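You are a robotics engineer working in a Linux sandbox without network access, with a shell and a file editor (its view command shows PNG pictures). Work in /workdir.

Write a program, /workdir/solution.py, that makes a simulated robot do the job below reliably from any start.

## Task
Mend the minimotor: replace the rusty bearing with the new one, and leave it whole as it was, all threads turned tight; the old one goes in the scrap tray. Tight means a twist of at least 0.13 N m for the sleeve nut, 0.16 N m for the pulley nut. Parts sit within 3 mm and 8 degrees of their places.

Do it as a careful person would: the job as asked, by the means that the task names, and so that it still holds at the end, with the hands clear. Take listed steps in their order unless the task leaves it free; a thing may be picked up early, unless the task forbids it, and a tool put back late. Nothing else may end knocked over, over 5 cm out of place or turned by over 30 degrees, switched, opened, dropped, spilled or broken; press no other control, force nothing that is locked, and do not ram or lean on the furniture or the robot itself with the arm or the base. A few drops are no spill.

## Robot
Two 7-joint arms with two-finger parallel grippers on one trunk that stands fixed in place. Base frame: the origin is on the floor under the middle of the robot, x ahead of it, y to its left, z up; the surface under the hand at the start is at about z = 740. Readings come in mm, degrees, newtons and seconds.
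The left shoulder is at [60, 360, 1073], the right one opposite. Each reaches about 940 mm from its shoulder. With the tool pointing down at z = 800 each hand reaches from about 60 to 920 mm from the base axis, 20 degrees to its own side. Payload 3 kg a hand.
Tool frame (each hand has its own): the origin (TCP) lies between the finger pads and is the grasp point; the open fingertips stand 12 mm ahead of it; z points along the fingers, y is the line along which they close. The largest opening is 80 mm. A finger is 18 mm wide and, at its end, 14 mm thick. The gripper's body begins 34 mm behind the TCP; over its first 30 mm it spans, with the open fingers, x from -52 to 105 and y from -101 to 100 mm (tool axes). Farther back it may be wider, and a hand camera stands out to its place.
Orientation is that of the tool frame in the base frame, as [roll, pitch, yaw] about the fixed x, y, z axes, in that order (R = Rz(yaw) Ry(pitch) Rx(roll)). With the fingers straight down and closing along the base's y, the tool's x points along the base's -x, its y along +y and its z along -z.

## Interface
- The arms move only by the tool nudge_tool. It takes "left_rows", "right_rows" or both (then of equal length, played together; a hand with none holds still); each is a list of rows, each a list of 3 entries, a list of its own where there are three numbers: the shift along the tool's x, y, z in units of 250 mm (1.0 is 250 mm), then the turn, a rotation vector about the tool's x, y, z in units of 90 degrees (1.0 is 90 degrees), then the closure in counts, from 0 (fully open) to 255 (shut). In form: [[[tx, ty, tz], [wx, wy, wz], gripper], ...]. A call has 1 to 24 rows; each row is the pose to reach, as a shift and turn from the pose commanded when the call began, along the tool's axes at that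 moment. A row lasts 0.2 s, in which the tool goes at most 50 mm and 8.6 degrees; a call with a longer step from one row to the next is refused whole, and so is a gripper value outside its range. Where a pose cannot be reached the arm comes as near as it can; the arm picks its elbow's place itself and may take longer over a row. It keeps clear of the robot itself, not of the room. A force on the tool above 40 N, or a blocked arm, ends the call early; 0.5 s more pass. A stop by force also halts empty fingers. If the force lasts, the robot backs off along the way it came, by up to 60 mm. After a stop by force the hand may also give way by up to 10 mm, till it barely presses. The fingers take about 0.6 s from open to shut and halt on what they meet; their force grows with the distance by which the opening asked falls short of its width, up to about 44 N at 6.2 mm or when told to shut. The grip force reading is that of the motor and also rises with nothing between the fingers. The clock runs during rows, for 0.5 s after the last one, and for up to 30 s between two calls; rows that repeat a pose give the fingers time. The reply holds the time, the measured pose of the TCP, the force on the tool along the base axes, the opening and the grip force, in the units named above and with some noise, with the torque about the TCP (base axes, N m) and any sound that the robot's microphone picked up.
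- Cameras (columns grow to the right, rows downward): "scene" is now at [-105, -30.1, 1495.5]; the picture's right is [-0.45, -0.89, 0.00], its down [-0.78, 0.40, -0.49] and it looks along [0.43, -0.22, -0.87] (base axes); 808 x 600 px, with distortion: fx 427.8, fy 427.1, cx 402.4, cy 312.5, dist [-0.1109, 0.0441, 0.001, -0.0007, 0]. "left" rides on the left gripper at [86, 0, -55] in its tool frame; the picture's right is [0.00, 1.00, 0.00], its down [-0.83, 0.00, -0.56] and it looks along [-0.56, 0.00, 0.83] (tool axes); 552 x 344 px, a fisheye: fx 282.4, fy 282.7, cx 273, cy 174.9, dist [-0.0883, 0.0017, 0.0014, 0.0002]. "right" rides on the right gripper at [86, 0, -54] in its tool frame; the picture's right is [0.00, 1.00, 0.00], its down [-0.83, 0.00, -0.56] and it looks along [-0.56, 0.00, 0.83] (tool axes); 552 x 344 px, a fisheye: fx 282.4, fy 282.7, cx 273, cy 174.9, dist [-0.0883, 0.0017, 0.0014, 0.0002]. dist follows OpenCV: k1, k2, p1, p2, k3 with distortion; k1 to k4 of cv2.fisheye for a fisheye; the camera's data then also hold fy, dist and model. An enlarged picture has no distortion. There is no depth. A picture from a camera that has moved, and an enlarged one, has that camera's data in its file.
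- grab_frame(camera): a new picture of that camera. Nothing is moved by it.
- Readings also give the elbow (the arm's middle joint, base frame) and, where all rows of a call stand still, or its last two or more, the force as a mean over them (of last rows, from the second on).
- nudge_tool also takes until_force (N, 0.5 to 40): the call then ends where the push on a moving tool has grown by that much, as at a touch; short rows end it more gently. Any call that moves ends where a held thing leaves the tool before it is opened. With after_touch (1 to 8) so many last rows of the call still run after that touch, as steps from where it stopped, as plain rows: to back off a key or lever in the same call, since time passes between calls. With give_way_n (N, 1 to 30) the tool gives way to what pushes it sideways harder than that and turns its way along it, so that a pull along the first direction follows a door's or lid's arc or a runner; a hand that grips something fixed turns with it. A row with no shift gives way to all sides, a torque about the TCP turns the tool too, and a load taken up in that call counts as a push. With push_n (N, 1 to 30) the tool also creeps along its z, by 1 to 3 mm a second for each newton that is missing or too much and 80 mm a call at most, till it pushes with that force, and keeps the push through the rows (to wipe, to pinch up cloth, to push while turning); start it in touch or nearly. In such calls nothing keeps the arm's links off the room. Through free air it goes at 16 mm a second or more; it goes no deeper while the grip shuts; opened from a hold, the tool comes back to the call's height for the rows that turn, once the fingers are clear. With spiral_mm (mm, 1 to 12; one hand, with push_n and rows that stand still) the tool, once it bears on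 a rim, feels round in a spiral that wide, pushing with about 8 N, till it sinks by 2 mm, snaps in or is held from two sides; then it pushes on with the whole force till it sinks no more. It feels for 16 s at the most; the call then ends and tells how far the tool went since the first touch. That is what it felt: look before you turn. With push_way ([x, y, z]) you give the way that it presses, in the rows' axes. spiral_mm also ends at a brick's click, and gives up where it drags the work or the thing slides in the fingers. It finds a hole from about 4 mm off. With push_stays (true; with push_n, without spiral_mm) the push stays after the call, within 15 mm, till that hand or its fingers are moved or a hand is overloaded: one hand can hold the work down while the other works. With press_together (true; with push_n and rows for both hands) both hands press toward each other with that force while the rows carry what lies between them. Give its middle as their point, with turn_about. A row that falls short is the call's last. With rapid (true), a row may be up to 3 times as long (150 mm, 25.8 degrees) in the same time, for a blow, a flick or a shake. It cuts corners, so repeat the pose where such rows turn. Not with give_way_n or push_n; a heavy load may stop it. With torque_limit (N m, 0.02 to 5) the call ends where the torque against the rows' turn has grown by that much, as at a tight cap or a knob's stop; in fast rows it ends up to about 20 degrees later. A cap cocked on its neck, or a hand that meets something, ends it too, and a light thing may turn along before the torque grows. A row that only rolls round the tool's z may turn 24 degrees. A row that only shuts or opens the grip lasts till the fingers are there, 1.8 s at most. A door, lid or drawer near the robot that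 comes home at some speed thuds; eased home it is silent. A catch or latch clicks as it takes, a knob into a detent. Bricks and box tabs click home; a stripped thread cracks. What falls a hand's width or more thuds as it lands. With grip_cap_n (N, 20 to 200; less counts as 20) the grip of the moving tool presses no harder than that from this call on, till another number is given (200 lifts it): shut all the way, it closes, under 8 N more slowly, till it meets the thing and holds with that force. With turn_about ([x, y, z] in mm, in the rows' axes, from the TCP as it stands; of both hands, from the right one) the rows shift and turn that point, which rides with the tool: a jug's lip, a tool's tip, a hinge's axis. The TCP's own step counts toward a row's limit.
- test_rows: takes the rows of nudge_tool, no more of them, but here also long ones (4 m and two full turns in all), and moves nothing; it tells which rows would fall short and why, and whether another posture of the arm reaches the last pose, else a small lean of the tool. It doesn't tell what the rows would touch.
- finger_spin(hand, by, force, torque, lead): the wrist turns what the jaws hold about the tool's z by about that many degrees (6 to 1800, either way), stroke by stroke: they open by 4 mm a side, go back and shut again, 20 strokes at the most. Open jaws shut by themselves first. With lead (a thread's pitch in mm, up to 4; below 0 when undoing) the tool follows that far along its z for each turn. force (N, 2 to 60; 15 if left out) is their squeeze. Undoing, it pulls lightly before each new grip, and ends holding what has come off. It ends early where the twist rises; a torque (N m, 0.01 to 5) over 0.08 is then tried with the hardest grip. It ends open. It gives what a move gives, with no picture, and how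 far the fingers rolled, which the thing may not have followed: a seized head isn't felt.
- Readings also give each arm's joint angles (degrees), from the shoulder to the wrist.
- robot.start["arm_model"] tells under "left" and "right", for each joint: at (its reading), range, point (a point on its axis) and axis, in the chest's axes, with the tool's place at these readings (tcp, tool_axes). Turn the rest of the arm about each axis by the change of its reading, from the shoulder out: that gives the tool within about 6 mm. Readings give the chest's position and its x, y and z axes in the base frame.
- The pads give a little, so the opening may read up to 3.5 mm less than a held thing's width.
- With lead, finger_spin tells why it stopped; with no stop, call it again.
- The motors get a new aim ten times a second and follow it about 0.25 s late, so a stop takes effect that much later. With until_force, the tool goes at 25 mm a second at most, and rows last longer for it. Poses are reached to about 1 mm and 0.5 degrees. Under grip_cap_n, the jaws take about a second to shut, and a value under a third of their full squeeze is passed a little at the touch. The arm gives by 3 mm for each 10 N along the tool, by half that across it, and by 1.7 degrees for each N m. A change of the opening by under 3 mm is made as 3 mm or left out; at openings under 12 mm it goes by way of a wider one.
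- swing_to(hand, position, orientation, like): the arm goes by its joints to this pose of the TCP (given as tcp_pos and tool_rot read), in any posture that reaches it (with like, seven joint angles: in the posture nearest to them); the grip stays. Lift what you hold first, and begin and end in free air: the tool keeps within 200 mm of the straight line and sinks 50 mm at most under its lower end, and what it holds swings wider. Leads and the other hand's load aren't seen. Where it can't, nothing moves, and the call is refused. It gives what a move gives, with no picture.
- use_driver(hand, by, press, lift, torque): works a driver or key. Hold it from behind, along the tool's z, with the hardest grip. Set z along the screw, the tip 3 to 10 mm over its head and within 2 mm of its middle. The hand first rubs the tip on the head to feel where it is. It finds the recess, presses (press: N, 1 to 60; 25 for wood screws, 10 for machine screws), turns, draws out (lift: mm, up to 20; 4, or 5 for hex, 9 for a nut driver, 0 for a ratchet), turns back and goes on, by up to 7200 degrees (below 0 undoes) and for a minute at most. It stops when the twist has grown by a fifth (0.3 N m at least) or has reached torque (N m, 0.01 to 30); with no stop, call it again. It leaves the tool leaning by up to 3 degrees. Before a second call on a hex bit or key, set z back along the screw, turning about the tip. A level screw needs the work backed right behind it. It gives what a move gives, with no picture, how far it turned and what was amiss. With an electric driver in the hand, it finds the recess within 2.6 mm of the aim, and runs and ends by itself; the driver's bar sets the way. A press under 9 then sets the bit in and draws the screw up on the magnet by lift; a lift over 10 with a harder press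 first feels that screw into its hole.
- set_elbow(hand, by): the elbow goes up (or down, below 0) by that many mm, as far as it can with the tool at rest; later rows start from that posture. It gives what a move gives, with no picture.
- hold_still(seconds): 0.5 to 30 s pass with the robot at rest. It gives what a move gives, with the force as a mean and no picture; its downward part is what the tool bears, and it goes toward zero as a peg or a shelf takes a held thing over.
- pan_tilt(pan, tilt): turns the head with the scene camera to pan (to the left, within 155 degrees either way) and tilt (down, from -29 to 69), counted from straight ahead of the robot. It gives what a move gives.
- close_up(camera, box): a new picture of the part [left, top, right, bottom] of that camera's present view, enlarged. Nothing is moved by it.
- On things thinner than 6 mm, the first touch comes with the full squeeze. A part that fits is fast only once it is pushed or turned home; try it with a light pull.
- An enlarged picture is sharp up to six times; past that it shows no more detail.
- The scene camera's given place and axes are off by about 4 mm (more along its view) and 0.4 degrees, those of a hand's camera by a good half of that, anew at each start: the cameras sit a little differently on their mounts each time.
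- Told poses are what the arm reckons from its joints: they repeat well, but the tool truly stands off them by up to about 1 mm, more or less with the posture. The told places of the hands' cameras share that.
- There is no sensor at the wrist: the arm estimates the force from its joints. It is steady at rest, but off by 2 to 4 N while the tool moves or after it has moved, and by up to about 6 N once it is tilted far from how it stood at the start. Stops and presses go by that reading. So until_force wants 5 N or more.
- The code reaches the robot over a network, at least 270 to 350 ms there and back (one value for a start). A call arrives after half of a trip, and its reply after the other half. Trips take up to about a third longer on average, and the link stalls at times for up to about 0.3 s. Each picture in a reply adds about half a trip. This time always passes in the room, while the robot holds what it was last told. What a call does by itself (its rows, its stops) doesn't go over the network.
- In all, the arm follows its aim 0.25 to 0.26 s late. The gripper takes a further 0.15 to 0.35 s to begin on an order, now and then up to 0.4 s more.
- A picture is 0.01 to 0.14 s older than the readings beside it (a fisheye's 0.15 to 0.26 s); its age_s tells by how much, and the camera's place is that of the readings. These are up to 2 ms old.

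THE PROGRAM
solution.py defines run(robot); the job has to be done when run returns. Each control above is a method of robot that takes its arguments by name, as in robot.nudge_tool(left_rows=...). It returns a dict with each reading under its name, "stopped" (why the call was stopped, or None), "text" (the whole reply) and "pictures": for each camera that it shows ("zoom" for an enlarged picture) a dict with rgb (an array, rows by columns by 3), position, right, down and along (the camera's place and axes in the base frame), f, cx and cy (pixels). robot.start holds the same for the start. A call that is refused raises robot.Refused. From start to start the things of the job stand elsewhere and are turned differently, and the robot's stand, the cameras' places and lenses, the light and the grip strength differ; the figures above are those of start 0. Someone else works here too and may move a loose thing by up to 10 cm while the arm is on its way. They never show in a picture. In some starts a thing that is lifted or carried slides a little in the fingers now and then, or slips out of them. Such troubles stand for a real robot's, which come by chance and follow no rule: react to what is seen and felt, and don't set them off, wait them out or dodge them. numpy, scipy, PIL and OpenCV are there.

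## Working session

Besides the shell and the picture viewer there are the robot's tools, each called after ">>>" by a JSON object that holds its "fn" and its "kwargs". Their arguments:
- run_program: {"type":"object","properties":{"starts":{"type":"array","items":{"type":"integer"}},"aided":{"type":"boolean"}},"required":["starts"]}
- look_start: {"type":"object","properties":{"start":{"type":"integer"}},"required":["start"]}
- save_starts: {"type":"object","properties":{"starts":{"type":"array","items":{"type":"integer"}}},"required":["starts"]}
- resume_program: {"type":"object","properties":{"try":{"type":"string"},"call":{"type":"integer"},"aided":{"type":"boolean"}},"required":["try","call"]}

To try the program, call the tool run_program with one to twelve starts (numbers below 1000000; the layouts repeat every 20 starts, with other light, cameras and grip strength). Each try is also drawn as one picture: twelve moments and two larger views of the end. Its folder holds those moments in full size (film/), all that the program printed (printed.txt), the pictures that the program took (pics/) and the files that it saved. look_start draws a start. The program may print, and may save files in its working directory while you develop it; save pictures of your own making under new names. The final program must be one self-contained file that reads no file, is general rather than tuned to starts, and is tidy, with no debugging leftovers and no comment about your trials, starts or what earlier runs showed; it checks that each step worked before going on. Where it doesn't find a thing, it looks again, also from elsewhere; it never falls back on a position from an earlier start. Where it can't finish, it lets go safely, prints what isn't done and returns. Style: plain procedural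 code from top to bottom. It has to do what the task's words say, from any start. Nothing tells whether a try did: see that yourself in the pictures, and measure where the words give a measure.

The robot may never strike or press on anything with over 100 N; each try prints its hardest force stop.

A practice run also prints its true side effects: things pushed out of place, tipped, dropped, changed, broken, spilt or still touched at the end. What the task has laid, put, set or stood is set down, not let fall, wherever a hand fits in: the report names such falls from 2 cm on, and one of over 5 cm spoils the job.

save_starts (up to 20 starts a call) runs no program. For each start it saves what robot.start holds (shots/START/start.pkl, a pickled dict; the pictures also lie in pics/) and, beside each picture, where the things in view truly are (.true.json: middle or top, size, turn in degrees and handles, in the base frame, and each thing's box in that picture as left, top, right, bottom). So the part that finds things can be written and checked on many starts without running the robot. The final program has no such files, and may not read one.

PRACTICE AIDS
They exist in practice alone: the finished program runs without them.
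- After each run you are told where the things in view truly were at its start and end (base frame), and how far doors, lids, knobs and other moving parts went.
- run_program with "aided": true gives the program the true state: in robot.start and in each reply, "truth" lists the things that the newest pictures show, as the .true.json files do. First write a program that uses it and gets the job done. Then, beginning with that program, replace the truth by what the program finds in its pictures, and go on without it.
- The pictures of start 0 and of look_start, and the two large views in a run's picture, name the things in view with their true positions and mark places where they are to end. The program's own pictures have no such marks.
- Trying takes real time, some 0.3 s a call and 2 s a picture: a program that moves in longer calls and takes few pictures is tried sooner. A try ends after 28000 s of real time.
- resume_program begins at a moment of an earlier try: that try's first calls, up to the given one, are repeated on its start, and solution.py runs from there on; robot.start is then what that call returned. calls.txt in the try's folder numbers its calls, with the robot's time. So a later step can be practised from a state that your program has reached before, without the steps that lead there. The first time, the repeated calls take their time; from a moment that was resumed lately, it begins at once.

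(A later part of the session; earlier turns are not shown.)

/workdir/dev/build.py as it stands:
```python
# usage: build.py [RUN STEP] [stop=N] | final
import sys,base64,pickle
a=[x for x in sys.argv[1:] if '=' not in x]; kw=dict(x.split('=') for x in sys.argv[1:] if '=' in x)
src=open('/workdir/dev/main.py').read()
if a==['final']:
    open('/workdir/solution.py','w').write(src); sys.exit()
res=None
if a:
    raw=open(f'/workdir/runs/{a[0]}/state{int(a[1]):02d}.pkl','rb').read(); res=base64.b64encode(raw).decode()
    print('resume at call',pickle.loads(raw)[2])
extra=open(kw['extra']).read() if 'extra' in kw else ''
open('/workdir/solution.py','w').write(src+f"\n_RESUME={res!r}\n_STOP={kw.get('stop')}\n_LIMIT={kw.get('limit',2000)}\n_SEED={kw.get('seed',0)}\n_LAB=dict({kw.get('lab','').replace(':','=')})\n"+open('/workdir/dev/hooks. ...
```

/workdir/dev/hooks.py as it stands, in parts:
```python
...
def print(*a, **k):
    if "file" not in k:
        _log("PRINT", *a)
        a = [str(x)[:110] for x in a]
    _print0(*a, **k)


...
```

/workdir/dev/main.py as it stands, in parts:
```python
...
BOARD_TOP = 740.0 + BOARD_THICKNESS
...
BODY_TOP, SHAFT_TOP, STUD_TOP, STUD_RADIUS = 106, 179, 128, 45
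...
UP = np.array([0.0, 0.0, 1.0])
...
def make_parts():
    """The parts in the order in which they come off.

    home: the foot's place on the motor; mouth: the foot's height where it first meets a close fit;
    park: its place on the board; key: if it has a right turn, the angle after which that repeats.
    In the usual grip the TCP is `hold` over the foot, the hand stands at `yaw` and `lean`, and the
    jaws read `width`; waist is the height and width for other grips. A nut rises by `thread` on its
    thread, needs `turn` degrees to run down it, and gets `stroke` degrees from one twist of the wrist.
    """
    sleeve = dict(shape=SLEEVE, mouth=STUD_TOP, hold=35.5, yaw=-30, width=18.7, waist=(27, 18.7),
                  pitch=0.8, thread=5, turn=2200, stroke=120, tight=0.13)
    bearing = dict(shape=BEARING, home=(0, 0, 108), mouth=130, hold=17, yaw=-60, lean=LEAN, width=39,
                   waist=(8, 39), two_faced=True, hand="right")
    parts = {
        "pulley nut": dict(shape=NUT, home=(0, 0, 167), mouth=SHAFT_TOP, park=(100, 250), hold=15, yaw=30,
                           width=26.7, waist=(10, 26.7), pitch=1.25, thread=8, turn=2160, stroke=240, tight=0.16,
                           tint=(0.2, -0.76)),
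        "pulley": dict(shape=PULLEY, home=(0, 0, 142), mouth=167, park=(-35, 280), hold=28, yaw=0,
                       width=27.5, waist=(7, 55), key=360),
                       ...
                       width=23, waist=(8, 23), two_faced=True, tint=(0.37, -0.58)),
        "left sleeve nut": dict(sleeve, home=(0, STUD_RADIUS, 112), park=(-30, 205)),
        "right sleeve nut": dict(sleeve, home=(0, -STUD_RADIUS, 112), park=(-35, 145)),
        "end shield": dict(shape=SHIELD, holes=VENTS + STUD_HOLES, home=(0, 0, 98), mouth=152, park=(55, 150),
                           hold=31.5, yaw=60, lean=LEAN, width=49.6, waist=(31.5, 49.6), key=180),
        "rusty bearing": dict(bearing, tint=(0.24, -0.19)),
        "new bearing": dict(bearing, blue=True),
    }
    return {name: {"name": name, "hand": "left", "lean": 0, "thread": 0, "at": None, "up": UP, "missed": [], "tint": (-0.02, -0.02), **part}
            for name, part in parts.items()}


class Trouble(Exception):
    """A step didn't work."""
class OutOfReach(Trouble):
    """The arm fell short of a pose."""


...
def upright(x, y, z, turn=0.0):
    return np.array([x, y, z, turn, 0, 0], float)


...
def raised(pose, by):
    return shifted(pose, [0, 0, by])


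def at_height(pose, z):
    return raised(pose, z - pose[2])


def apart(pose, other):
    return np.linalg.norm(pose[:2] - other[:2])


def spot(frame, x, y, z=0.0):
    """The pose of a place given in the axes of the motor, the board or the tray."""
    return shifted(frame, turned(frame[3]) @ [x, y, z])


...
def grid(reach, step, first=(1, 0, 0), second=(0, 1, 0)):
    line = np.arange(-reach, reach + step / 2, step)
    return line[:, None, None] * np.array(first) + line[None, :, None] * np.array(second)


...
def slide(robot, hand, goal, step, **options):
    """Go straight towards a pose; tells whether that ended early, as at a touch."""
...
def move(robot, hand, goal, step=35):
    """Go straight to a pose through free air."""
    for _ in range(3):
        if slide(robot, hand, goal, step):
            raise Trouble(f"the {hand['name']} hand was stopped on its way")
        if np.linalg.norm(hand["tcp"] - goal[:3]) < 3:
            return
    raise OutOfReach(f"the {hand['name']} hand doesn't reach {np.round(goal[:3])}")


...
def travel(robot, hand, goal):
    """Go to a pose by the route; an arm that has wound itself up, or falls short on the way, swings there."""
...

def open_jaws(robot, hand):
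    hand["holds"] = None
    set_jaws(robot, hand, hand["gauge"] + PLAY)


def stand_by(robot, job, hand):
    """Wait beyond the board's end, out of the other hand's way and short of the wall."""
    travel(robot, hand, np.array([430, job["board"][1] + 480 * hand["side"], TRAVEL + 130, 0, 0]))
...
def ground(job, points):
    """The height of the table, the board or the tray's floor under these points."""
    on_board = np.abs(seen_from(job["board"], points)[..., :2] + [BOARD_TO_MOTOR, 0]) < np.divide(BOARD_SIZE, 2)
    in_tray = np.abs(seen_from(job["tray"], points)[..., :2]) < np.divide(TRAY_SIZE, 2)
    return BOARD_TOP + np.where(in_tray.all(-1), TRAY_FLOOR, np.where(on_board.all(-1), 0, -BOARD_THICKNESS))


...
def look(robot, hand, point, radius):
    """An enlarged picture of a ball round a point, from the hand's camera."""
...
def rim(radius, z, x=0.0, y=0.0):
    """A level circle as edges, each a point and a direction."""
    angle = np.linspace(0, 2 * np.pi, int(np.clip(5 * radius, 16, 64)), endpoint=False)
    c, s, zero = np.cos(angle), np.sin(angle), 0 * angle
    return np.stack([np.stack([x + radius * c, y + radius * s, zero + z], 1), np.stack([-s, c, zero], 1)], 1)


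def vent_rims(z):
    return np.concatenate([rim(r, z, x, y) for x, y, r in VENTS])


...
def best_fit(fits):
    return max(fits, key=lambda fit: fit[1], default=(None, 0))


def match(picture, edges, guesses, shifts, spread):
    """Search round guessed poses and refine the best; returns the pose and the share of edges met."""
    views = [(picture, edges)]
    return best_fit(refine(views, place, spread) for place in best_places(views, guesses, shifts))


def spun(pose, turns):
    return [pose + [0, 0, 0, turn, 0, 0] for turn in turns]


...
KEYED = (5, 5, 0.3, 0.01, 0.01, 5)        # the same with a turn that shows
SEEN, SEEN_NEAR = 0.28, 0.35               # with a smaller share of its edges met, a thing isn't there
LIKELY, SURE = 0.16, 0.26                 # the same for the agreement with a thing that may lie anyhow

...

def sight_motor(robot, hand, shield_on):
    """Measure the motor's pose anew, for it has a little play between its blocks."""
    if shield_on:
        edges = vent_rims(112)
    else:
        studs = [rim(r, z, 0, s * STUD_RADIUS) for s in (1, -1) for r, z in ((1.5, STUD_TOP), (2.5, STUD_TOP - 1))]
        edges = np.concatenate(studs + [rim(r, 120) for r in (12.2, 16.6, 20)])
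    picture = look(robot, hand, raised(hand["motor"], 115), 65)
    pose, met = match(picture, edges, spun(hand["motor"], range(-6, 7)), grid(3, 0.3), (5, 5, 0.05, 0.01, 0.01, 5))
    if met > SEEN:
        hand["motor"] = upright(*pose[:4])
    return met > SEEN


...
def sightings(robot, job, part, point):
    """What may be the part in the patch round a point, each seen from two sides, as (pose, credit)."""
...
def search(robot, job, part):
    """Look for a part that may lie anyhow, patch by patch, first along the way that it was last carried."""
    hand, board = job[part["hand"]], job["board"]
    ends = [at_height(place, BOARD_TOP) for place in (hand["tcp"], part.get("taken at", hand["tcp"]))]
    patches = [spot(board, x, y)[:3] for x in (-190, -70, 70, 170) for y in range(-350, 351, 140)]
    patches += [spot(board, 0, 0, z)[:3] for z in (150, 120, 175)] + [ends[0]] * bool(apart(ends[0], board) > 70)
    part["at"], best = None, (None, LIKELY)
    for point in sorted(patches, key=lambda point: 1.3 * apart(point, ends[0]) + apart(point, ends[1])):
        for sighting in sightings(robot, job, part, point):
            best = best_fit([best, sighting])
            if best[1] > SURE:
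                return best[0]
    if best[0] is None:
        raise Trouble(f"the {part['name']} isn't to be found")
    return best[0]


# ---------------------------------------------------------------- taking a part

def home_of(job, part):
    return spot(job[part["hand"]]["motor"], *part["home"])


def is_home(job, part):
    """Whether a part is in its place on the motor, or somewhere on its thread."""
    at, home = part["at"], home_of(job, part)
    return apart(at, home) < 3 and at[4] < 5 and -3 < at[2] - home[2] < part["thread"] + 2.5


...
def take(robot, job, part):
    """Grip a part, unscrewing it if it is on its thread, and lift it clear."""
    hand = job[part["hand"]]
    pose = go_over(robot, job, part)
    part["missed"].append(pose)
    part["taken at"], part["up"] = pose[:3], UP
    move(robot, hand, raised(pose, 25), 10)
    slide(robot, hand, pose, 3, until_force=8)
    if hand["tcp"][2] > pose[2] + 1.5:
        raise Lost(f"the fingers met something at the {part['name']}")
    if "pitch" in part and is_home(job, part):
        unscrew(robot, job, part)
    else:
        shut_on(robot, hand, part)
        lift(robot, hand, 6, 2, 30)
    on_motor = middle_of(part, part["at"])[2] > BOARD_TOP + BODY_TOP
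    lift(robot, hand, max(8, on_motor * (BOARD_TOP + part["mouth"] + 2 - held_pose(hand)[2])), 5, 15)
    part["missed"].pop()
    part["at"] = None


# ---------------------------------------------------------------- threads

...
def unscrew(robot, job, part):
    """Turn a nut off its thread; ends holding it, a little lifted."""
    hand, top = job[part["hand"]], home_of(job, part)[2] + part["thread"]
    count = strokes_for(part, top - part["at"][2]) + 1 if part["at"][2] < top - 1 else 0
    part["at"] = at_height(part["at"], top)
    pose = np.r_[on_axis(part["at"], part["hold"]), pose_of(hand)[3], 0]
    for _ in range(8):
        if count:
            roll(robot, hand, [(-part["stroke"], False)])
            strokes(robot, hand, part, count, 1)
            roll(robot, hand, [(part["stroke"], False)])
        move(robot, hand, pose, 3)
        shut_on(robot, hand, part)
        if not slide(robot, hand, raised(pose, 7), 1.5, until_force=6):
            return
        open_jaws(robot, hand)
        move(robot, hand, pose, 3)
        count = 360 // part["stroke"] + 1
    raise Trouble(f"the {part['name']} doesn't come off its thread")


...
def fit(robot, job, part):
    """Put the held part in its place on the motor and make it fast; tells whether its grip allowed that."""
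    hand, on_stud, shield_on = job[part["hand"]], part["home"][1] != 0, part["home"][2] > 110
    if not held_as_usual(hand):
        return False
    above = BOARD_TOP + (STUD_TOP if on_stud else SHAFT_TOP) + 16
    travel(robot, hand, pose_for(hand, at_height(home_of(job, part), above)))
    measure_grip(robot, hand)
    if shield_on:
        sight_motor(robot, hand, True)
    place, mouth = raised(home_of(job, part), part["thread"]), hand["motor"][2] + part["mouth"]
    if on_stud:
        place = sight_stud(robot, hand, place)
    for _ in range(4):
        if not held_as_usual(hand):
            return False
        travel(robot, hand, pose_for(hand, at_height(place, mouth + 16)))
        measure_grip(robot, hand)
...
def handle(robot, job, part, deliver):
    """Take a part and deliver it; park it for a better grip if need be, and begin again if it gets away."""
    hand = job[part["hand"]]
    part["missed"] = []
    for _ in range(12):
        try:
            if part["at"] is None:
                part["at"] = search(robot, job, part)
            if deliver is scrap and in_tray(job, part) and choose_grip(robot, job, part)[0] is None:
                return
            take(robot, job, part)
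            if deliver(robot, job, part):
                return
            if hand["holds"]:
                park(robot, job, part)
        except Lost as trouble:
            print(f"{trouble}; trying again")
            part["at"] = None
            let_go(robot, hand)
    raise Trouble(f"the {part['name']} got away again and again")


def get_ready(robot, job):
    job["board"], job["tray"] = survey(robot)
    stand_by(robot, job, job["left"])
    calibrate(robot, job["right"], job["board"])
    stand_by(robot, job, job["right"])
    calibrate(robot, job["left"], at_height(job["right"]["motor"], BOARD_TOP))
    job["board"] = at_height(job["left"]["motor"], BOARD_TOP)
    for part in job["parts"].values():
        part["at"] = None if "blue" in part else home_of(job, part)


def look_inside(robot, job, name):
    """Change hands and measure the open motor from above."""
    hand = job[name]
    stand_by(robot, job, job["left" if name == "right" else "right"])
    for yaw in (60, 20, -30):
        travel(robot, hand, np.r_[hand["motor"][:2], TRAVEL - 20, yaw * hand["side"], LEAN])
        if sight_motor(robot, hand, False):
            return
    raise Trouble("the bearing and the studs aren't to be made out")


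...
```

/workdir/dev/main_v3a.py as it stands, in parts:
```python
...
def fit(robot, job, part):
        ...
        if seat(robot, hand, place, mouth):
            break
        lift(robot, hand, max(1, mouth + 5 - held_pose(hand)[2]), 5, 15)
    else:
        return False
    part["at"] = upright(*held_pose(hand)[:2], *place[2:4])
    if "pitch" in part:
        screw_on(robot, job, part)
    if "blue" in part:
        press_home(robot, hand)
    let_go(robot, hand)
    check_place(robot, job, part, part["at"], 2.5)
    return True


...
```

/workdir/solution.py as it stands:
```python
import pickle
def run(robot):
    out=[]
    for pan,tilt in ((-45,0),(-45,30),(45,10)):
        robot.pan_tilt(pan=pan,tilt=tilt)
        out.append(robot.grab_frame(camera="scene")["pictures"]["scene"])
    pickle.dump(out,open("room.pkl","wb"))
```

```bash
cd /workdir; cp dev/main.py dev/main_v3b.py; python3 - <<'EOF'
import re
p='/workdir/dev/main.py'; s=open(p).read()
def rep(a,b,n=1):
    global s
    assert s.count(a)==n,(a,s.count(a))
    s=s.replace(a,b)
rep('''    thread, needs `turn` degrees to run down it, and gets `stroke` degrees from one twist of the wrist.
    """''','''    thread, needs `turn` degrees to run down it, and gets `stroke` degrees from one twist of the wrist.
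    tint is the logarithm of red and of blue against green; a two_faced part looks the same upside down,
    so `up` keeps track of where its top points; a sighting with the credit `sure` ends a search.
    """''')
rep('''                  pitch=0.8, thread=5, turn=2200, stroke=120, tight=0.13)''','''                  pitch=0.8, thread=5, turn=2200, stroke=120, tight=0.13, sure=0.28)''')
rep('''    return {name: {"name": name, "hand": "left", "lean": 0, "thread": 0, "at": None, "up": UP, "missed": [], "tint": (-0.02, -0.02), **part}
            for name, part in parts.items()}''','''    usual = dict(hand="left", lean=0, thread=0, tint=(-0.02, -0.02), sure=0.22, up=UP, at=None)
    return {name: {**usual, **part, "name": name, "missed": []} for name, part in parts.items()}''')
rep('''    """The arm fell short of a pose."""''','''    """The arm fell short of a pose, or was stopped on its way."""''')
rep('''            raise Trouble(f"the {hand['name']} hand was stopped on its way")''','''            raise OutOfReach(f"the {hand['name']} hand was stopped on its way")''')
rep('''LIKELY, SURE = 0.16, 0.26                 # the same for the agreement with a thing that may lie anyhow''',
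    '''LIKELY = 0.16                             # the same for the agreement with a thing that may lie anyhow''')
rep('''SEEN, SEEN_NEAR = 0.28, 0.35               #''','''SEEN, SEEN_NEAR = 0.28, 0.35              #''')
rep('''def sight_motor(robot, hand, shield_on):
    """Measure the motor's pose anew, for it has a little play between its blocks."""
    if shield_on:
        edges = vent_rims(112)
    else:
        studs = [rim(r, z, 0, s * STUD_RADIUS) for s in (1, -1) for r, z in ((1.5, STUD_TOP), (2.5, STUD_TOP - 1))]
        edges = np.concatenate(studs + [rim(r, 120) for r in (12.2, 16.6, 20)])
    picture = look(robot, hand, raised(hand["motor"], 115), 65)
    pose, met = match(picture, edges, spun(hand["motor"], range(-6, 7)), grid(3, 0.3), (5, 5, 0.05, 0.01, 0.01, 5))
    if met > SEEN:
        hand["motor"] = upright(*pose[:4])
    return met > SEEN
''','''def sight_motor(robot, job, hand, shield_on):
    """Measure the motor's pose anew, for it has a little play between its blocks and may turn with a nut."""
    if shield_on:
        edges, turns = vent_rims(112), range(-13, 14)
    else:
        studs = [rim(r, z, 0, s * STUD_RADIUS) for s in (1, -1) for r, z in ((1.5, STUD_TOP), (2.5, STUD_TOP - 1))]
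        edges, turns = np.concatenate(studs + [rim(r, 120) for r in (12.2, 16.6, 20)]), range(-5, 6)
    picture = look(robot, hand, raised(hand["motor"], 115), 65)
    pose, met = match(picture, edges, spun(hand["motor"], turns), grid(3, 0.3), (5, 5, 0.05, 0.01, 0.01, 5))
    if met > SEEN:
        hand["motor"] = upright(*pose[:4])
        job["right"]["motor"][3] = pose[3]
    return met > SEEN
''')
rep('''        sight_motor(robot, hand, True)''','''        sight_motor(robot, job, hand, True)''')
rep('''        if sight_motor(robot, hand, False):''','''        if sight_motor(robot, job, hand, False):''')
rep('''    """Look for a part that may lie anyhow, patch by patch, first along the way that it was last carried."""
    hand, board = job[part["hand"]], job["board"]
    ends = [at_height(place, BOARD_TOP) for place in (hand["tcp"], part.get("taken at", hand["tcp"]))]
    patches = [spot(board, x, y)[:3] for x in (-190, -70, 70, 170) for y in range(-350, 351, 140)]
    patches += [spot(board, 0, 0, z)[:3] for z in (150, 120, 175)] + [ends[0]] * bool(apart(ends[0], board) > 70)
    part["at"], best = None, (None, LIKELY)
    for point in sorted(patches, key=lambda point: 1.3 * apart(point, ends[0]) + apart(point, ends[1])):
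        for sighting in sightings(robot, job, part, point):
            best = best_fit([best, sighting])
            if best[1] > SURE:
                return best[0]
    if best[0] is None:
''','''    """Look for a part that may lie anyhow, patch by patch, first along the way that it was last carried.

    The longer the search has lasted, the less will do; the more grips have missed, the more it takes.
    """
    board, last = job["board"], part.pop("expected", job[part["hand"]]["tcp"])
    ends = [at_height(place, BOARD_TOP) for place in (last, part.get("taken at", last))]
    patches = [spot(board, x, y)[:3] for x in (-190, -70, 70, 170) for y in range(-350, 351, 140)]
    patches += [spot(board, 0, 0, z)[:3] for z in (150, 120, 175)] + [ends[0]] * bool(apart(ends[0], board) > 70)
    patches.sort(key=lambda p: 1.3 * apart(p, ends[0]) + apart(p, ends[1]) + 150 * (ground(job, p) < BOARD_TOP))
    part["at"], best, enough = None, (None, LIKELY), part["sure"] + 0.04 * max(0, len(part["missed"]) - 2)
    for done, point in enumerate(patches):
        for sighting in sightings(robot, job, part, point):
            best = best_fit([best, sighting])
            if best[1] > enough:
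                return best[0]
        if best[1] > max(LIKELY, enough - 0.008 * done):
            break
    if best[0] is None:
''')
rep('''    at, home = part["at"], home_of(job, part)
    return apart(at, home) < 3 and at[4] < 5 and -3 < at[2] - home[2] < part["thread"] + 2.5
''','''    at, home, motor = part["at"], home_of(job, part), job[part["hand"]]["motor"]
    in_line = abs(apart(at, motor) - apart(home, motor)) < 3 and apart(at, home) < 12
    return in_line and at[4] < 5 and -3 < at[2] - home[2] < part["thread"] + 2.5
''')
rep('''            open_jaws(robot, hand)
            travel(robot, hand, raised(pose, 35))
            found =''','''            open_jaws(robot, hand)
            try:
                travel(robot, hand, raised(pose, 35))
            except OutOfReach:
                part["missed"].append(pose)
                continue
            found =''')
rep('''    part["missed"].pop()
    part["at"] = None
''','''    part["missed"].pop()
    part["at"] = None
    if on_motor and "pitch" in part:
        sight_motor(robot, job, hand, True)
''')
rep('''        if not slide(robot, hand, raised(pose, 7), 1.5, until_force=6):
            return
''','''        slide(robot, hand, raised(pose, 7), 1.5, until_force=6)
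        if hand["tcp"][2] > pose[2] + 3:
            return
''')
rep('''            print(f"{trouble}; trying again")
            part["at"] = None
''','''            print(f"{trouble}; trying again")
            if len(part["missed"]) > 1:
                part["at"] = None
''')
rep('''        part["at"] = None if "blue" in part else home_of(job, part)
''','''        if "blue" in part:
            part["expected"] = spot(job["board"], 0, -140)[:3]
        else:
            part["at"] = home_of(job, part)
''')
open(p,'w').write(s)
EOF
grep -n "SURE" dev/*.py | grep -v main_v; awk 'length>120' dev/main.py; sed -n 150,260p dev/hooks.py; cat dev/x_drop.py
```

```text
                if abs(u) < 5000 and abs(v) < 5000:
                    cv2.circle(im, (int(u * 16), int(v * 16)), 12, (0, 255, 0), -1, cv2.LINE_AA, 4)
            cv2.putText(im, f"{part['name']} {met:.2f}", (5, im.shape[0] - 8), 0, 0.7, (0, 255, 255), 2)
            cv2.imwrite(f"s{_D['views'][-1][0]:03d}_{n:03d}.jpg", im)
        _log(f"SIGHTING s{_D['views'][-1][0]:03d} {part['name']} credit {met:.2f} pose", pose, "middle", middle_of(part, pose), f"cpu {_time.process_time() - t:.1f}")
        yield pose, met


def _truth_line(robot, names=None):
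    r = robot.grab_frame(camera="scene")
    return [(x["name"], x.get("centre"), x.get("yaw")) for x in r.get("truth") or [] if _re.search("nut|collar|pulley|shield|bearing$", x["name"])]


_find0 = find_oblong


def find_oblong(*a):
    r = _find0(*a)
    _log("oblong", _short(r))
    return r


_plan0 = plan


def plan(robot, job):
    first = 0
    if _RESUME:
        first, state, _D["n"] = _pickle.loads(_b64.b64decode(_RESUME))
        for name in ("left", "right"):
            state[name]["mount"]["rgb"] = np.zeros(state[name]["mount"]["rgb"], np.uint8)
            job[name].update(state[name])
        for name, at in state["at"].items():
            job["parts"][name].update(at)
        job.update(state["rest"])

    def wrap(i, what, step):
        def g():
            if _STOP is not None and i >= _STOP:
                raise SystemExit
            state = {n: dict(job[n], mount=dict(job[n]["mount"], rgb=job[n]["mount"]["rgb"].shape)) for n in ("left", "right")}
            fresh = make_parts()
            state["at"] = {n: {k: v for k, v in p.items() if k == "at" or k not in fresh[n]} for n, p in job["parts"].items()}
            state["rest"] = {k: v for k, v in job.items() if k not in ("left", "right", "parts")}
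            _pickle.dump((i, state, _D["n"]), open(f"state{i:02d}.pkl", "wb"))
            _log("=====", i, what)
            step()
            if i == 0:
                _log("lens", job["left"]["lens"], job["right"]["lens"], "motor", job["left"]["motor"], job["right"]["motor"])
        return what, g
    return [wrap(i, w, s) for i, (w, s) in enumerate(_plan0(robot, job))][first:]


_run0, _print0 = run, print


def print(*a, **k):
    if "file" not in k:
        _log("PRINT", *a)
        a = [str(x)[:110] for x in a]
    _print0(*a, **k)


_hand0 = make_hand


def run(robot):
    r = _Robot(robot)
    if _RESUME:
        state = _pickle.loads(_b64.b64decode(_RESUME))[1]
        globals()["make_hand"] = lambda robot, name, side: {}
    try:
        _run0(r)
    except SystemExit:
        _log("dev stop")
    except Exception:
        _log(_tb.format_exc())
        _print0(_tb.format_exc()[-800:])
    _log("END")
    _print0("calls", _D["n"], "clock", _D["clock"])

# ---- drop lab: the jaws open at a random row of a carry, once a part; the program has to recover
import random as _rnd
_A = dict(left=None, budget=0)
_play1, _take1, _handle1, _run1 = play, take, handle, run
_CHANCE = dict(_LAB)


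def play(robot, hand, rows, **o):
    if _A["left"] is not None and hand["holds"] and not o:
        if _A["left"] < len(rows):
            i = _A["left"]
            rows = rows[:i] + [(s, t, hand["gauge"] + PLAY) for s, t, _ in rows[i:]]
            _A["left"] = None
            _A["budget"] -= 1
            _log("FORCED DROP", hand["holds"]["name"], "at", hand["aim"][0] + hand["aim"][1] @ rows[i][0] - _A["job"]["board"][:3])
        else:
            _A["left"] -= len(rows)
    return _play1(robot, hand, rows, **o)


def take(robot, job, part):
    _A["left"], _A["job"] = None, job
    _take1(robot, job, part)
    if _A["budget"] > 0:
        if _rnd.random() < _CHANCE.get("pocket", 0):
            hand = job[part["hand"]]
            a = _rnd.uniform(0, 200) * hand["side"]
            place = spot(job["board"], *(turned(a)[:2, 0] * (56 + radius_of(part) + _rnd.uniform(1, 12))), 0)
            pose = pose_for(hand, place)
            travel(robot, hand, raised(pose, 200))
            slide(robot, hand, raised(pose, 150), 10, until_force=10)
            _A["left"] = 0
            move(robot, hand, pose_of(hand))
        _A["left"] = _rnd.randrange(1, 26)


def handle(robot, job, part, deliver):
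    key = part["name"].split()[-1] if "sleeve" not in part["name"] else "sleeve"
    _A["budget"] = int(_D["clock"] < _LIMIT - 200 and _rnd.random() < _CHANCE.get(key, 0))
    n, t = _D["n"], _D["clock"]
    try:
        _handle1(robot, job, part, deliver)
        _log("OUTCOME ok", part["name"], f"{_D['clock'] - t:.0f}s")
    except Trouble as e:
        _log("OUTCOME FAIL", part["name"], "from call", n, e)
        _print0("FAIL", part["name"], str(e)[:70])
        _A["left"] = None
        if key == "shield" or _A.get("building"):
            raise
        hand = job[part["hand"]]
        if hand["holds"]:
            raise
        move(robot, hand, at_height(pose_of(hand), TRAVEL))
    _A["left"] = None
    _A["building"] = _A.get("building") or "blue" in part


def run(robot):
    _rnd.seed(int(abs(robot.start["left_tcp_pos"][0]) * 1000 + robot.start["pictures"]["scene"]["f"] * 1000) + _SEED)
    _run1(robot)


def print(*a, **k):
    if "file" in k:
        return _print0(*a, **k)
    _log("PRINT", *a)
    if "again" not in a[0][-8:]:
        _print0(a[0][:90])


_press1 = press_home


def press_home(robot, hand):
    if _rnd.random() < _CHANCE.get("flip", 0) and not _A.get("flipped"):
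        _A["flipped"] = True
        _log("FORCED no snap")
        return False
    return _press1(robot, hand)
```

```bash
cd /workdir
python3 dev/build.py limit=2600; python3 -m pyflakes dev/main.py 2>&1 | head; python3 -c "import ast;ast.parse(open('solution.py').read())"
```

```text
python3.13: No module named pyflakes
```

>>> {"fn": "run_program", "kwargs": {"starts": [37,38,39,40,41,42,43,44,49,51,53,54]}}

```text
start 37: the program ran to its end; ended at 1176 s after 546 calls; force stops 0; side effects: none; picture: runs/034_start37/film.png
truly, at the start (base frame, mm): end shield middle [455.0, 95.0, 871.0], turned -90.0 degrees; drive pulley middle [455.0, 95.0, 911.0], turned -90.0 degrees; new bearing middle [364.0, -48.0, 763.0], turned -64.0 degrees; sleeve nut middle [455.0, 140.0, 885.0], turned -90.0 degrees; sleeve nut middle [455.0, 50.0, 885.0], turned -90.0 degrees; pulley nut middle [455.0, 95.0, 931.0], turned -90.0 degrees; rebuild scrap top [450.0, -160.0, 761.0], turned -90.0 degrees; minimotor leaflet middle [745.0, -42.0, 873.0], turned -84.0 degrees; scrap tray middle [450.0, -160.0, 768.0], turned -90.0 degrees; minimotor body middle [467.0, 95.0, 846.0], turned -90.0 degrees
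truly, at the end (base frame, mm): end shield middle [455.0, 93.0, 871.0], turned -89.0 degrees; drive pulley middle [455.0, 93.0, 911.0], turned -88.0 degrees; new bearing middle [455.0, 94.0, 871.0], turned -109.0 degrees; sleeve nut middle [454.0, 139.0, 885.0], turned 6.0 degrees; sleeve nut middle [456.0, 49.0, 885.0], turned -2.0 degrees; pulley nut middle [455.0, 94.0, 931.0], turned -104.0 degrees; rusty bearing middle [449.0, -161.0, 767.0], turned 59.0 degrees; rebuild scrap top [450.0, -160.0, 761.0], turned -90.0 degrees; crumpled work shirt middle [678.0, 582.0, 786.0], its own corners (two of the hem, then the upper outer ends) [[636.0, 484.0, 742.0], [654.0, 515.0, 741.0], [718.0, 485.0, 771.0], [704.0, 486.0, 744.0]], the middle of its top edge [700.0, 640.0, 819.0], 13% lying open; scrap tray middle [450.0, -160.0, 768.0], turned -90.0 degrees
The minimotor has its new bearing and is whole again.
calls 546 clock 1175.7

start 38: the program ran to its end; ended at 1115 s after 518 calls; force stops 0; side effects: none; picture: runs/034_start38/film.png
truly, at the start (base frame, mm): end shield middle [505.0, -5.0, 871.0], turned -90.0 degrees; drive pulley middle [505.0, -5.0, 911.0], turned -90.0 degrees; new bearing middle [504.0, -167.0, 763.0], turned -168.0 degrees; sleeve nut middle [505.0, 40.0, 885.0], turned -90.0 degrees; sleeve nut middle [505.0, -50.0, 885.0], turned -90.0 degrees; pulley nut middle [505.0, -5.0, 931.0], turned -90.0 degrees; rebuild scrap top [500.0, -260.0, 761.0], turned -90.0 degrees; minimotor leaflet middle [777.0, -141.0, 873.0], turned -83.0 degrees; minimotor body middle [517.0, -5.0, 846.0], turned -90.0 degrees
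truly, at the end (base frame, mm): end shield middle [504.0, -5.0, 871.0], turned -90.0 degrees; shaft collar middle [504.0, -5.0, 893.0], turned -90.0 degrees; drive pulley middle [504.0, -4.0, 911.0], turned -90.0 degrees; new bearing middle [504.0, -5.0, 871.0], turned -154.0 degrees; sleeve nut middle [504.0, 40.0, 885.0], turned 5.0 degrees; sleeve nut middle [504.0, -50.0, 885.0], turned -6.0 degrees; pulley nut middle [504.0, -5.0, 931.0], turned 157.0 degrees; rusty bearing middle [499.0, -265.0, 767.0], turned -122.0 degrees; rebuild scrap top [500.0, -260.0, 761.0], turned -90.0 degrees; scrap tray middle [500.0, -260.0, 768.0], turned -90.0 degrees; crumpled work shirt middle [729.0, 482.0, 786.0], its own corners (two of the hem, then the upper outer ends) [[686.0, 383.0, 742.0], [705.0, 415.0, 741.0], [769.0, 385.0, 771.0], [755.0, 386.0, 744.0]], the middle of its top edge [750.0, 540.0, 819.0], 13% lying open
The minimotor has its new bearing and is whole again.
calls 518 clock 1114.9

start 39: the program ran to its end; ended at 1099 s after 519 calls; force stops 0; side effects: none; picture: runs/034_start39/film.png
truly, at the start (base frame, mm): end shield middle [455.0, -5.0, 871.0], turned -90.0 degrees; drive pulley middle [455.0, -5.0, 911.0], turned -90.0 degrees; new bearing middle [335.0, -192.0, 763.0], turned 120.0 degrees; sleeve nut middle [455.0, 40.0, 885.0], turned -90.0 degrees; sleeve nut middle [455.0, -50.0, 885.0], turned -90.0 degrees; pulley nut middle [455.0, -5.0, 931.0], turned -90.0 degrees; rebuild scrap top [476.0, -144.0, 761.0], turned -179.0 degrees; minimotor leaflet middle [703.0, -164.0, 873.0], turned -91.0 degrees; scrap tray middle [476.0, -144.0, 768.0], turned -179.0 degrees; minimotor body middle [467.0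, -5.0, 846.0], turned -90.0 degrees
truly, at the end (base frame, mm): end shield middle [455.0, -5.0, 871.0], turned -90.0 degrees; drive pulley middle [454.0, -5.0, 911.0], turned -90.0 degrees; new bearing middle [455.0, -5.0, 871.0], turned 119.0 degrees; sleeve nut middle [455.0, 40.0, 885.0], turned 5.0 degrees; sleeve nut middle [455.0, -50.0, 885.0], turned 5.0 degrees; pulley nut middle [455.0, -5.0, 931.0], turned 153.0 degrees; rusty bearing middle [473.0, -146.0, 767.0], turned -45.0 degrees; rebuild scrap top [476.0, -144.0, 761.0], turned -179.0 degrees; crumpled work shirt middle [679.0, 482.0, 786.0], its own corners (two of the hem, then the upper outer ends) [[636.0, 383.0, 742.0], [655.0, 415.0, 741.0], [719.0, 385.0, 771.0], [705.0, 386.0, 744.0]], the middle of its top edge [700.0, 540.0, 819.0], 13% lying open
The minimotor has its new bearing and is whole again.
calls 519 clock 1099.2

start 40: the program ran to its end; ended at 1327 s after 824 calls; force stops 0; side effects: none; picture: runs/034_start40/film.png
truly, at the start (base frame, mm): end shield middle [455.0, -5.0, 871.0], turned -90.0 degrees; drive pulley middle [455.0, -5.0, 911.0], turned -90.0 degrees; new bearing middle [338.0, -190.0, 763.0], turned 171.0 degrees; sleeve nut middle [455.0, 40.0, 885.0], turned -90.0 degrees; sleeve nut middle [455.0, -50.0, 885.0], turned -90.0 degrees; pulley nut middle [455.0, -5.0, 931.0], turned -90.0 degrees; rebuild scrap top [450.0, -260.0, 761.0], turned -90.0 degrees; minimotor body middle [467.0, -5.0, 846.0], turned -90.0 degrees
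truly, at the end (base frame, mm): end shield middle [455.0, -5.0, 871.0], turned -90.0 degrees; shaft collar middle [481.0, 235.0, 763.0], turned -90.0 degrees; drive pulley middle [420.0, 274.0, 769.0], turned -90.0 degrees; new bearing middle [338.0, -190.0, 763.0], turned 171.0 degrees; sleeve nut middle [438.0, 28.0, 885.0], turned -116.0 degrees; sleeve nut middle [455.0, -50.0, 885.0], turned -90.0 degrees; pulley nut middle [555.0, 245.0, 764.0], turned 156.0 degrees; rebuild scrap top [450.0, -260.0, 761.0], turned -90.0 degrees; crumpled work shirt middle [679.0, 482.0, 786.0], its own corners (two of the hem, then the upper outer ends) [[636.0, 383.0, 742.0], [655.0, 415.0, 741.0], [719.0, 385.0, 771.0], [705.0, 386.0, 744.0]], the middle of its top edge [700.0, 540.0, 819.0], 13% lying open; scrap tray middle [450.0, -260.0, 768.0], turned -90.0 degrees
the left sleeve nut slipped out; trying again
the fingers missed the left sleeve nut; trying again
the fingers missed the left sleeve nut; trying again
Stopped: there is no room for the hand at the left sleeve nut. Not done: take off the left sleeve nut, take of
calls 824 clock 1326.6

start 41: the program ran to its end; ended at 1145 s after 540 calls; force stops 0; side effects: none; picture: runs/034_start41/film.png
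truly, at the start (base frame, mm): end shield middle [505.0, 45.0, 871.0], turned -90.0 degrees; drive pulley middle [505.0, 45.0, 911.0], turned -90.0 degrees; new bearing middle [430.0, -131.0, 763.0], turned 150.0 degrees; sleeve nut middle [505.0, 90.0, 885.0], turned -90.0 degrees; sleeve nut middle [505.0, 0.0, 885.0], turned -90.0 degrees; pulley nut middle [505.0, 45.0, 931.0], turned -90.0 degrees; rebuild scrap top [538.0, -117.0, 761.0], turned -175.0 degrees; scrap tray middle [538.0, -117.0, 768.0], turned -175.0 degrees; minimotor body middle [517.0, 45.0, 846.0], turned -90.0 degrees; minimotor leaflet middle [799.0, -124.0, 873.0], turned -85.0 degrees
truly, at the end (base frame, mm): end shield middle [506.0, 46.0, 871.0], turned -90.0 degrees; drive pulley middle [505.0, 46.0, 911.0], turned -90.0 degrees; new bearing middle [506.0, 46.0, 871.0], turned 165.0 degrees; sleeve nut middle [505.0, 91.0, 885.0], turned 4.0 degrees; sleeve nut middle [506.0, 1.0, 885.0], turned 3.0 degrees; pulley nut middle [506.0, 46.0, 931.0], turned 137.0 degrees; rusty bearing middle [540.0, -113.0, 767.0], turned -33.0 degrees; rebuild scrap top [539.0, -117.0, 761.0], turned -175.0 degrees; crumpled work shirt middle [729.0, 532.0, 786.0], its own corners (two of the hem, then the upper outer ends) [[686.0, 433.0, 742.0], [705.0, 465.0, 741.0], [769.0, 435.0, 771.0], [755.0, 436.0, 744.0]], the middle of its top edge [750.0, 590.0, 819.0], 13% lying open
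the collar slipped out; trying again
The minimotor has its new bearing and is whole again.
calls 540 clock 1145.3

start 42: the program ran to its end; ended at 1298 s after 602 calls; force stops 0; side effects: none; picture: runs/034_start42/film.png
truly, at the start (base frame, mm): end shield middle [505.0, -5.0, 871.0], turned -90.0 degrees; drive pulley middle [505.0, -5.0, 911.0], turned -90.0 degrees; new bearing middle [416.0, -241.0, 763.0], turned 54.0 degrees; sleeve nut middle [505.0, 40.0, 885.0], turned -90.0 degrees; sleeve nut middle [505.0, -50.0, 885.0], turned -90.0 degrees; pulley nut middle [505.0, -5.0, 931.0], turned -90.0 degrees; rebuild scrap top [526.0, -187.0, 761.0], turned -178.0 degrees; minimotor leaflet middle [765.0, -208.0, 873.0], turned -91.0 degrees; minimotor body middle [517.0, -5.0, 846.0], turned -90.0 degrees; scrap tray middle [526.0, -187.0, 768.0], turned -178.0 degrees; crumpled work shirt middle [729.0, 482.0, 786.0], its own corners (two of the hem, then the upper outer ends) [[686.0, 384.0, 742.0], [704.0, 415.0, 741.0], [768.0, 385.0, 771.0], [754.0, 386.0, 744.0]], the middle of its top edge [750.0, 540.0, 819.0], 13% lying open
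truly, at the end (base frame, mm): end shield middle [506.0, -3.0, 871.0], turned -89.0 degrees; shaft collar middle [505.0, -4.0, 893.0], turned -88.0 degrees; drive pulley middle [505.0, -3.0, 911.0], turned -89.0 degrees; new bearing middle [505.0, -4.0, 871.0], turned 54.0 degrees; sleeve nut middle [505.0, 41.0, 885.0], turned -171.0 degrees; sleeve nut middle [505.0, -49.0, 885.0], turned 9.0 degrees; pulley nut middle [505.0, -4.0, 931.0], turned 135.0 degrees; rusty bearing middle [528.0, -187.0, 767.0], turned -30.0 degrees; rebuild scrap top [526.0, -186.0, 761.0], turned -178.0 degrees; crumpled work shirt middle [729.0, 482.0, 786.0], its own corners (two of the hem, then the upper outer ends) [[686.0, 384.0, 742.0], [704.0, 415.0, 741.0], [768.0, 385.0, 771.0], [754.0, 386.0, 744.0]], the middle of its top edge [750.0, 540.0, 819.0], 13% lying open
the end shield slipped out; trying again
the left sleeve nut slipped out; trying again
The minimotor has its new bearing and is whole again.
calls 602 clock 1297.5

start 43: the program ran to its end; ended at 1132 s after 528 calls; force stops 0; side effects: none; picture: runs/034_start43/film.png
truly, at the start (base frame, mm): end shield middle [455.0, 95.0, 871.0], turned -90.0 degrees; drive pulley middle [455.0, 95.0, 911.0], turned -90.0 degrees; new bearing middle [331.0, -99.0, 763.0], turned 125.0 degrees; sleeve nut middle [455.0, 140.0, 885.0], turned -90.0 degrees; sleeve nut middle [455.0, 50.0, 885.0], turned -90.0 degrees; pulley nut middle [455.0, 95.0, 931.0], turned -90.0 degrees; rebuild scrap top [448.0, -103.0, 761.0], turned -1.0 degrees; minimotor leaflet middle [749.0, -2.0, 873.0], turned -82.0 degrees; scrap tray middle [448.0, -103.0, 768.0], turned -1.0 degrees
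truly, at the end (base frame, mm): end shield middle [455.0, 94.0, 871.0], turned -89.0 degrees; drive pulley middle [455.0, 94.0, 911.0], turned -89.0 degrees; new bearing middle [455.0, 94.0, 871.0], turned 125.0 degrees; sleeve nut middle [454.0, 139.0, 885.0], turned -2.0 degrees; sleeve nut middle [455.0, 49.0, 885.0], turned -2.0 degrees; pulley nut middle [455.0, 94.0, 931.0], turned 152.0 degrees; rusty bearing middle [447.0, -104.0, 767.0], turned -30.0 degrees; rebuild scrap top [448.0, -103.0, 761.0], turned -1.0 degrees; crumpled work shirt middle [678.0, 582.0, 786.0], its own corners (two of the hem, then the upper outer ends) [[636.0, 484.0, 742.0], [654.0, 515.0, 741.0], [718.0, 485.0, 771.0], [704.0, 486.0, 744.0]], the middle of its top edge [700.0, 640.0, 819.0], 13% lying open
The minimotor has its new bearing and is whole again.
calls 528 clock 1131.6

start 44: the program ran to its end; ended at 1323 s after 618 calls; force stops 0; side effects: none; picture: runs/034_start44/film.png
truly, at the start (base frame, mm): end shield middle [455.0, 195.0, 871.0], turned -90.0 degrees; drive pulley middle [455.0, 195.0, 911.0], turned -90.0 degrees; new bearing middle [498.0, 68.0, 763.0], turned -71.0 degrees; sleeve nut middle [455.0, 240.0, 885.0], turned -90.0 degrees; sleeve nut middle [455.0, 150.0, 885.0], turned -90.0 degrees; pulley nut middle [455.0, 195.0, 931.0], turned -90.0 degrees; rebuild scrap top [450.0, -60.0, 761.0], turned -90.0 degrees; minimotor leaflet middle [762.0, 31.0, 873.0], turned -84.0 degrees; scrap tray middle [450.0, -60.0, 768.0], turned -90.0 degrees; minimotor body middle [467.0, 195.0, 846.0], turned -90.0 degrees
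truly, at the end (base frame, mm): end shield middle [454.0, 195.0, 871.0], turned -91.0 degrees; shaft collar middle [454.0, 195.0, 893.0], turned -90.0 degrees; drive pulley middle [454.0, 195.0, 911.0], turned -91.0 degrees; sleeve nut middle [455.0, 240.0, 885.0], turned 0.0 degrees; sleeve nut middle [454.0, 150.0, 885.0], turned 5.0 degrees; pulley nut middle [454.0, 195.0, 931.0], turned 152.0 degrees; rusty bearing middle [451.0, -61.0, 767.0], turned 60.0 degrees; rebuild scrap top [450.0, -60.0, 761.0], turned -90.0 degrees; crumpled work shirt middle [679.0, 682.0, 786.0], its own corners (two of the hem, then the upper outer ends) [[636.0, 583.0, 742.0], [655.0, 615.0, 741.0], [719.0, 585.0, 771.0], [705.0, 586.0, 744.0]], the middle of its top edge [700.0, 740.0, 819.0], 13% lying open; scrap tray middle [450.0, -60.0, 768.0], turned -90.0 degrees
the fingers missed the right sleeve nut; trying again
The minimotor has its new bearing and is whole again.
calls 618 clock 1323.2

start 49: the program ran to its end; ended at 1149 s after 531 calls; force stops 0; side effects: none; picture: runs/034_start49/film.png
truly, at the start (base frame, mm): end shield middle [505.0, 195.0, 871.0], turned -90.0 degrees; drive pulley middle [505.0, 195.0, 911.0], turned -90.0 degrees; new bearing middle [411.0, 71.0, 763.0], turned 95.0 degrees; sleeve nut middle [505.0, 240.0, 885.0], turned -90.0 degrees; sleeve nut middle [505.0, 150.0, 885.0], turned -90.0 degrees; pulley nut middle [505.0, 195.0, 931.0], turned -90.0 degrees; rebuild scrap top [500.0, -60.0, 761.0], turned -90.0 degrees; minimotor body middle [517.0, 195.0, 846.0], turned -90.0 degrees
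truly, at the end (base frame, mm): end shield middle [505.0, 194.0, 871.0], turned -89.0 degrees; drive pulley middle [505.0, 194.0, 911.0], turned -89.0 degrees; new bearing middle [505.0, 194.0, 871.0], turned 95.0 degrees; sleeve nut middle [505.0, 239.0, 885.0], turned 5.0 degrees; sleeve nut middle [506.0, 149.0, 885.0], turned 5.0 degrees; pulley nut middle [505.0, 194.0, 931.0], turned 132.0 degrees; rusty bearing middle [502.0, -54.0, 767.0], turned 59.0 degrees; rebuild scrap top [500.0, -60.0, 761.0], turned -90.0 degrees; scrap tray middle [500.0, -60.0, 768.0], turned -90.0 degrees; crumpled work shirt middle [729.0, 682.0, 786.0], its own corners (two of the hem, then the upper outer ends) [[686.0, 583.0, 742.0], [705.0, 615.0, 741.0], [769.0, 585.0, 771.0], [755.0, 586.0, 744.0]], the middle of its top edge [750.0, 740.0, 819.0], 13% lying open
The minimotor has its new bearing and is whole again.
calls 531 clock 1148.6

start 51: the program ran to its end; ended at 1248 s after 595 calls; force stops 0; side effects: none; picture: runs/034_start51/film.png
truly, at the start (base frame, mm): end shield middle [455.0, 95.0, 871.0], turned -90.0 degrees; drive pulley middle [455.0, 95.0, 911.0], turned -90.0 degrees; new bearing middle [490.0, -10.0, 763.0], turned -173.0 degrees; sleeve nut middle [455.0, 140.0, 885.0], turned -90.0 degrees; sleeve nut middle [455.0, 50.0, 885.0], turned -90.0 degrees; pulley nut middle [455.0, 95.0, 931.0], turned -90.0 degrees; rebuild scrap top [404.0, -118.0, 761.0], turned 121.0 degrees; scrap tray middle [404.0, -118.0, 768.0], turned 121.0 degrees; minimotor body middle [467.0, 95.0, 846.0], turned -90.0 degrees; minimotor leaflet middle [722.0, -3.0, 873.0], turned -90.0 degrees
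truly, at the end (base frame, mm): end shield middle [456.0, 97.0, 871.0], turned -91.0 degrees; shaft collar middle [456.0, 96.0, 893.0], turned -105.0 degrees; drive pulley middle [456.0, 96.0, 911.0], turned -91.0 degrees; sleeve nut middle [457.0, 141.0, 885.0], turned 8.0 degrees; sleeve nut middle [455.0, 51.0, 885.0], turned 2.0 degrees; pulley nut middle [456.0, 96.0, 931.0], turned 134.0 degrees; rusty bearing middle [406.0, -113.0, 767.0], turned -93.0 degrees; rebuild scrap top [405.0, -118.0, 761.0], turned 121.0 degrees; crumpled work shirt middle [679.0, 582.0, 786.0], its own corners (two of the hem, then the upper outer ends) [[636.0, 483.0, 742.0], [655.0, 515.0, 741.0], [719.0, 485.0, 771.0], [705.0, 486.0, 744.0]], the middle of its top edge [700.0, 640.0, 819.0], 13% lying open; scrap tray middle [405.0, -118.0, 768.0], turned 121.0 degrees; shop towel middle [696.0, -433.0, 756.0], its own corners [[722.0, -454.0, 741.0], [756.0, -366.0, 772.0], [716.0, -325.0, 741.0], [597.0, -539.0, 741.0]], 27% lying open
the pulley slipped out; trying again
the pulley slipped out; trying again
The minimotor has its new bearing and is whole again.
calls 595 clock 1247.9

start 53: the program ran to its end; ended at 1429 s after 713 calls; force stops 0; side effects: none; picture: runs/034_start53/film.png
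truly, at the start (base frame, mm): end shield middle [455.0, 195.0, 871.0], turned -90.0 degrees; drive pulley middle [455.0, 195.0, 911.0], turned -90.0 degrees; new bearing middle [528.0, 94.0, 763.0], turned -155.0 degrees; sleeve nut middle [455.0, 240.0, 885.0], turned -90.0 degrees; sleeve nut middle [455.0, 150.0, 885.0], turned -90.0 degrees; pulley nut middle [455.0, 195.0, 931.0], turned -90.0 degrees; rebuild scrap top [450.0, -60.0, 761.0], turned -90.0 degrees; minimotor leaflet middle [751.0, 9.0, 873.0], turned -97.0 degrees; minimotor body middle [467.0, 195.0, 846.0], turned -90.0 degrees; scrap tray middle [450.0, -60.0, 768.0], turned -90.0 degrees
truly, at the end (base frame, mm): end shield middle [456.0, 196.0, 871.0], turned -90.0 degrees; shaft collar middle [456.0, 196.0, 893.0], turned -90.0 degrees; drive pulley middle [456.0, 196.0, 911.0], turned -90.0 degrees; sleeve nut middle [456.0, 241.0, 885.0], turned 14.0 degrees; sleeve nut middle [455.0, 151.0, 885.0], turned -6.0 degrees; pulley nut middle [456.0, 196.0, 931.0], turned -16.0 degrees; rusty bearing middle [453.0, -61.0, 767.0], turned 60.0 degrees; rebuild scrap top [451.0, -60.0, 761.0], turned -90.0 degrees; crumpled work shirt middle [678.0, 682.0, 786.0], its own corners (two of the hem, then the upper outer ends) [[636.0, 584.0, 742.0], [654.0, 615.0, 741.0], [718.0, 585.0, 771.0], [704.0, 586.0, 744.0]], the middle of its top edge [700.0, 740.0, 819.0], 13% lying open; scrap tray middle [451.0, -60.0, 768.0], turned -90.0 degrees
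the left sleeve nut slipped out; trying again
the collar slipped out; trying again
the pulley nut slipped out; trying again
the pulley nut slipped out; trying again
The minimotor has its new bearing and is whole again.
calls 713 clock 1428.7

start 54: the program ran to its end; ended at 1147 s after 555 calls; force stops 0; side effects: none; picture: runs/034_start54/film.png
truly, at the start (base frame, mm): end shield middle [455.0, 95.0, 871.0], turned -90.0 degrees; drive pulley middle [455.0, 95.0, 911.0], turned -90.0 degrees; new bearing middle [332.0, 28.0, 763.0], turned -91.0 degrees; sleeve nut middle [455.0, 140.0, 885.0], turned -90.0 degrees; sleeve nut middle [455.0, 50.0, 885.0], turned -90.0 degrees; pulley nut middle [455.0, 95.0, 931.0], turned -90.0 degrees; rebuild scrap top [370.0, -131.0, 761.0], turned 23.0 degrees; minimotor leaflet middle [735.0, -85.0, 873.0], turned -90.0 degrees; minimotor body middle [467.0, 95.0, 846.0], turned -90.0 degrees; scrap tray middle [370.0, -131.0, 768.0], turned 23.0 degrees
truly, at the end (base frame, mm): end shield middle [455.0, 93.0, 871.0], turned -89.0 degrees; shaft collar middle [455.0, 94.0, 893.0], turned -89.0 degrees; drive pulley middle [455.0, 93.0, 911.0], turned -89.0 degrees; new bearing middle [455.0, 94.0, 871.0], turned 62.0 degrees; sleeve nut middle [454.0, 139.0, 885.0], turned -1.0 degrees; sleeve nut middle [456.0, 49.0, 885.0], turned 3.0 degrees; pulley nut middle [455.0, 94.0, 931.0], turned 136.0 degrees; rusty bearing middle [369.0, -129.0, 767.0], turned 1.0 degrees; rebuild scrap top [370.0, -132.0, 761.0], turned 23.0 degrees; crumpled work shirt middle [679.0, 582.0, 786.0], its own corners (two of the hem, then the upper outer ends) [[636.0, 483.0, 742.0], [655.0,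 515.0, 741.0], [719.0, 485.0, 771.0], [705.0, 486.0, 744.0]], the middle of its top edge [700.0, 640.0, 819.0], 13% lying open; scrap tray middle [370.0, -132.0, 768.0], turned 23.0 degrees
The minimotor has its new bearing and is whole again.
calls 555 clock 1146.5
```

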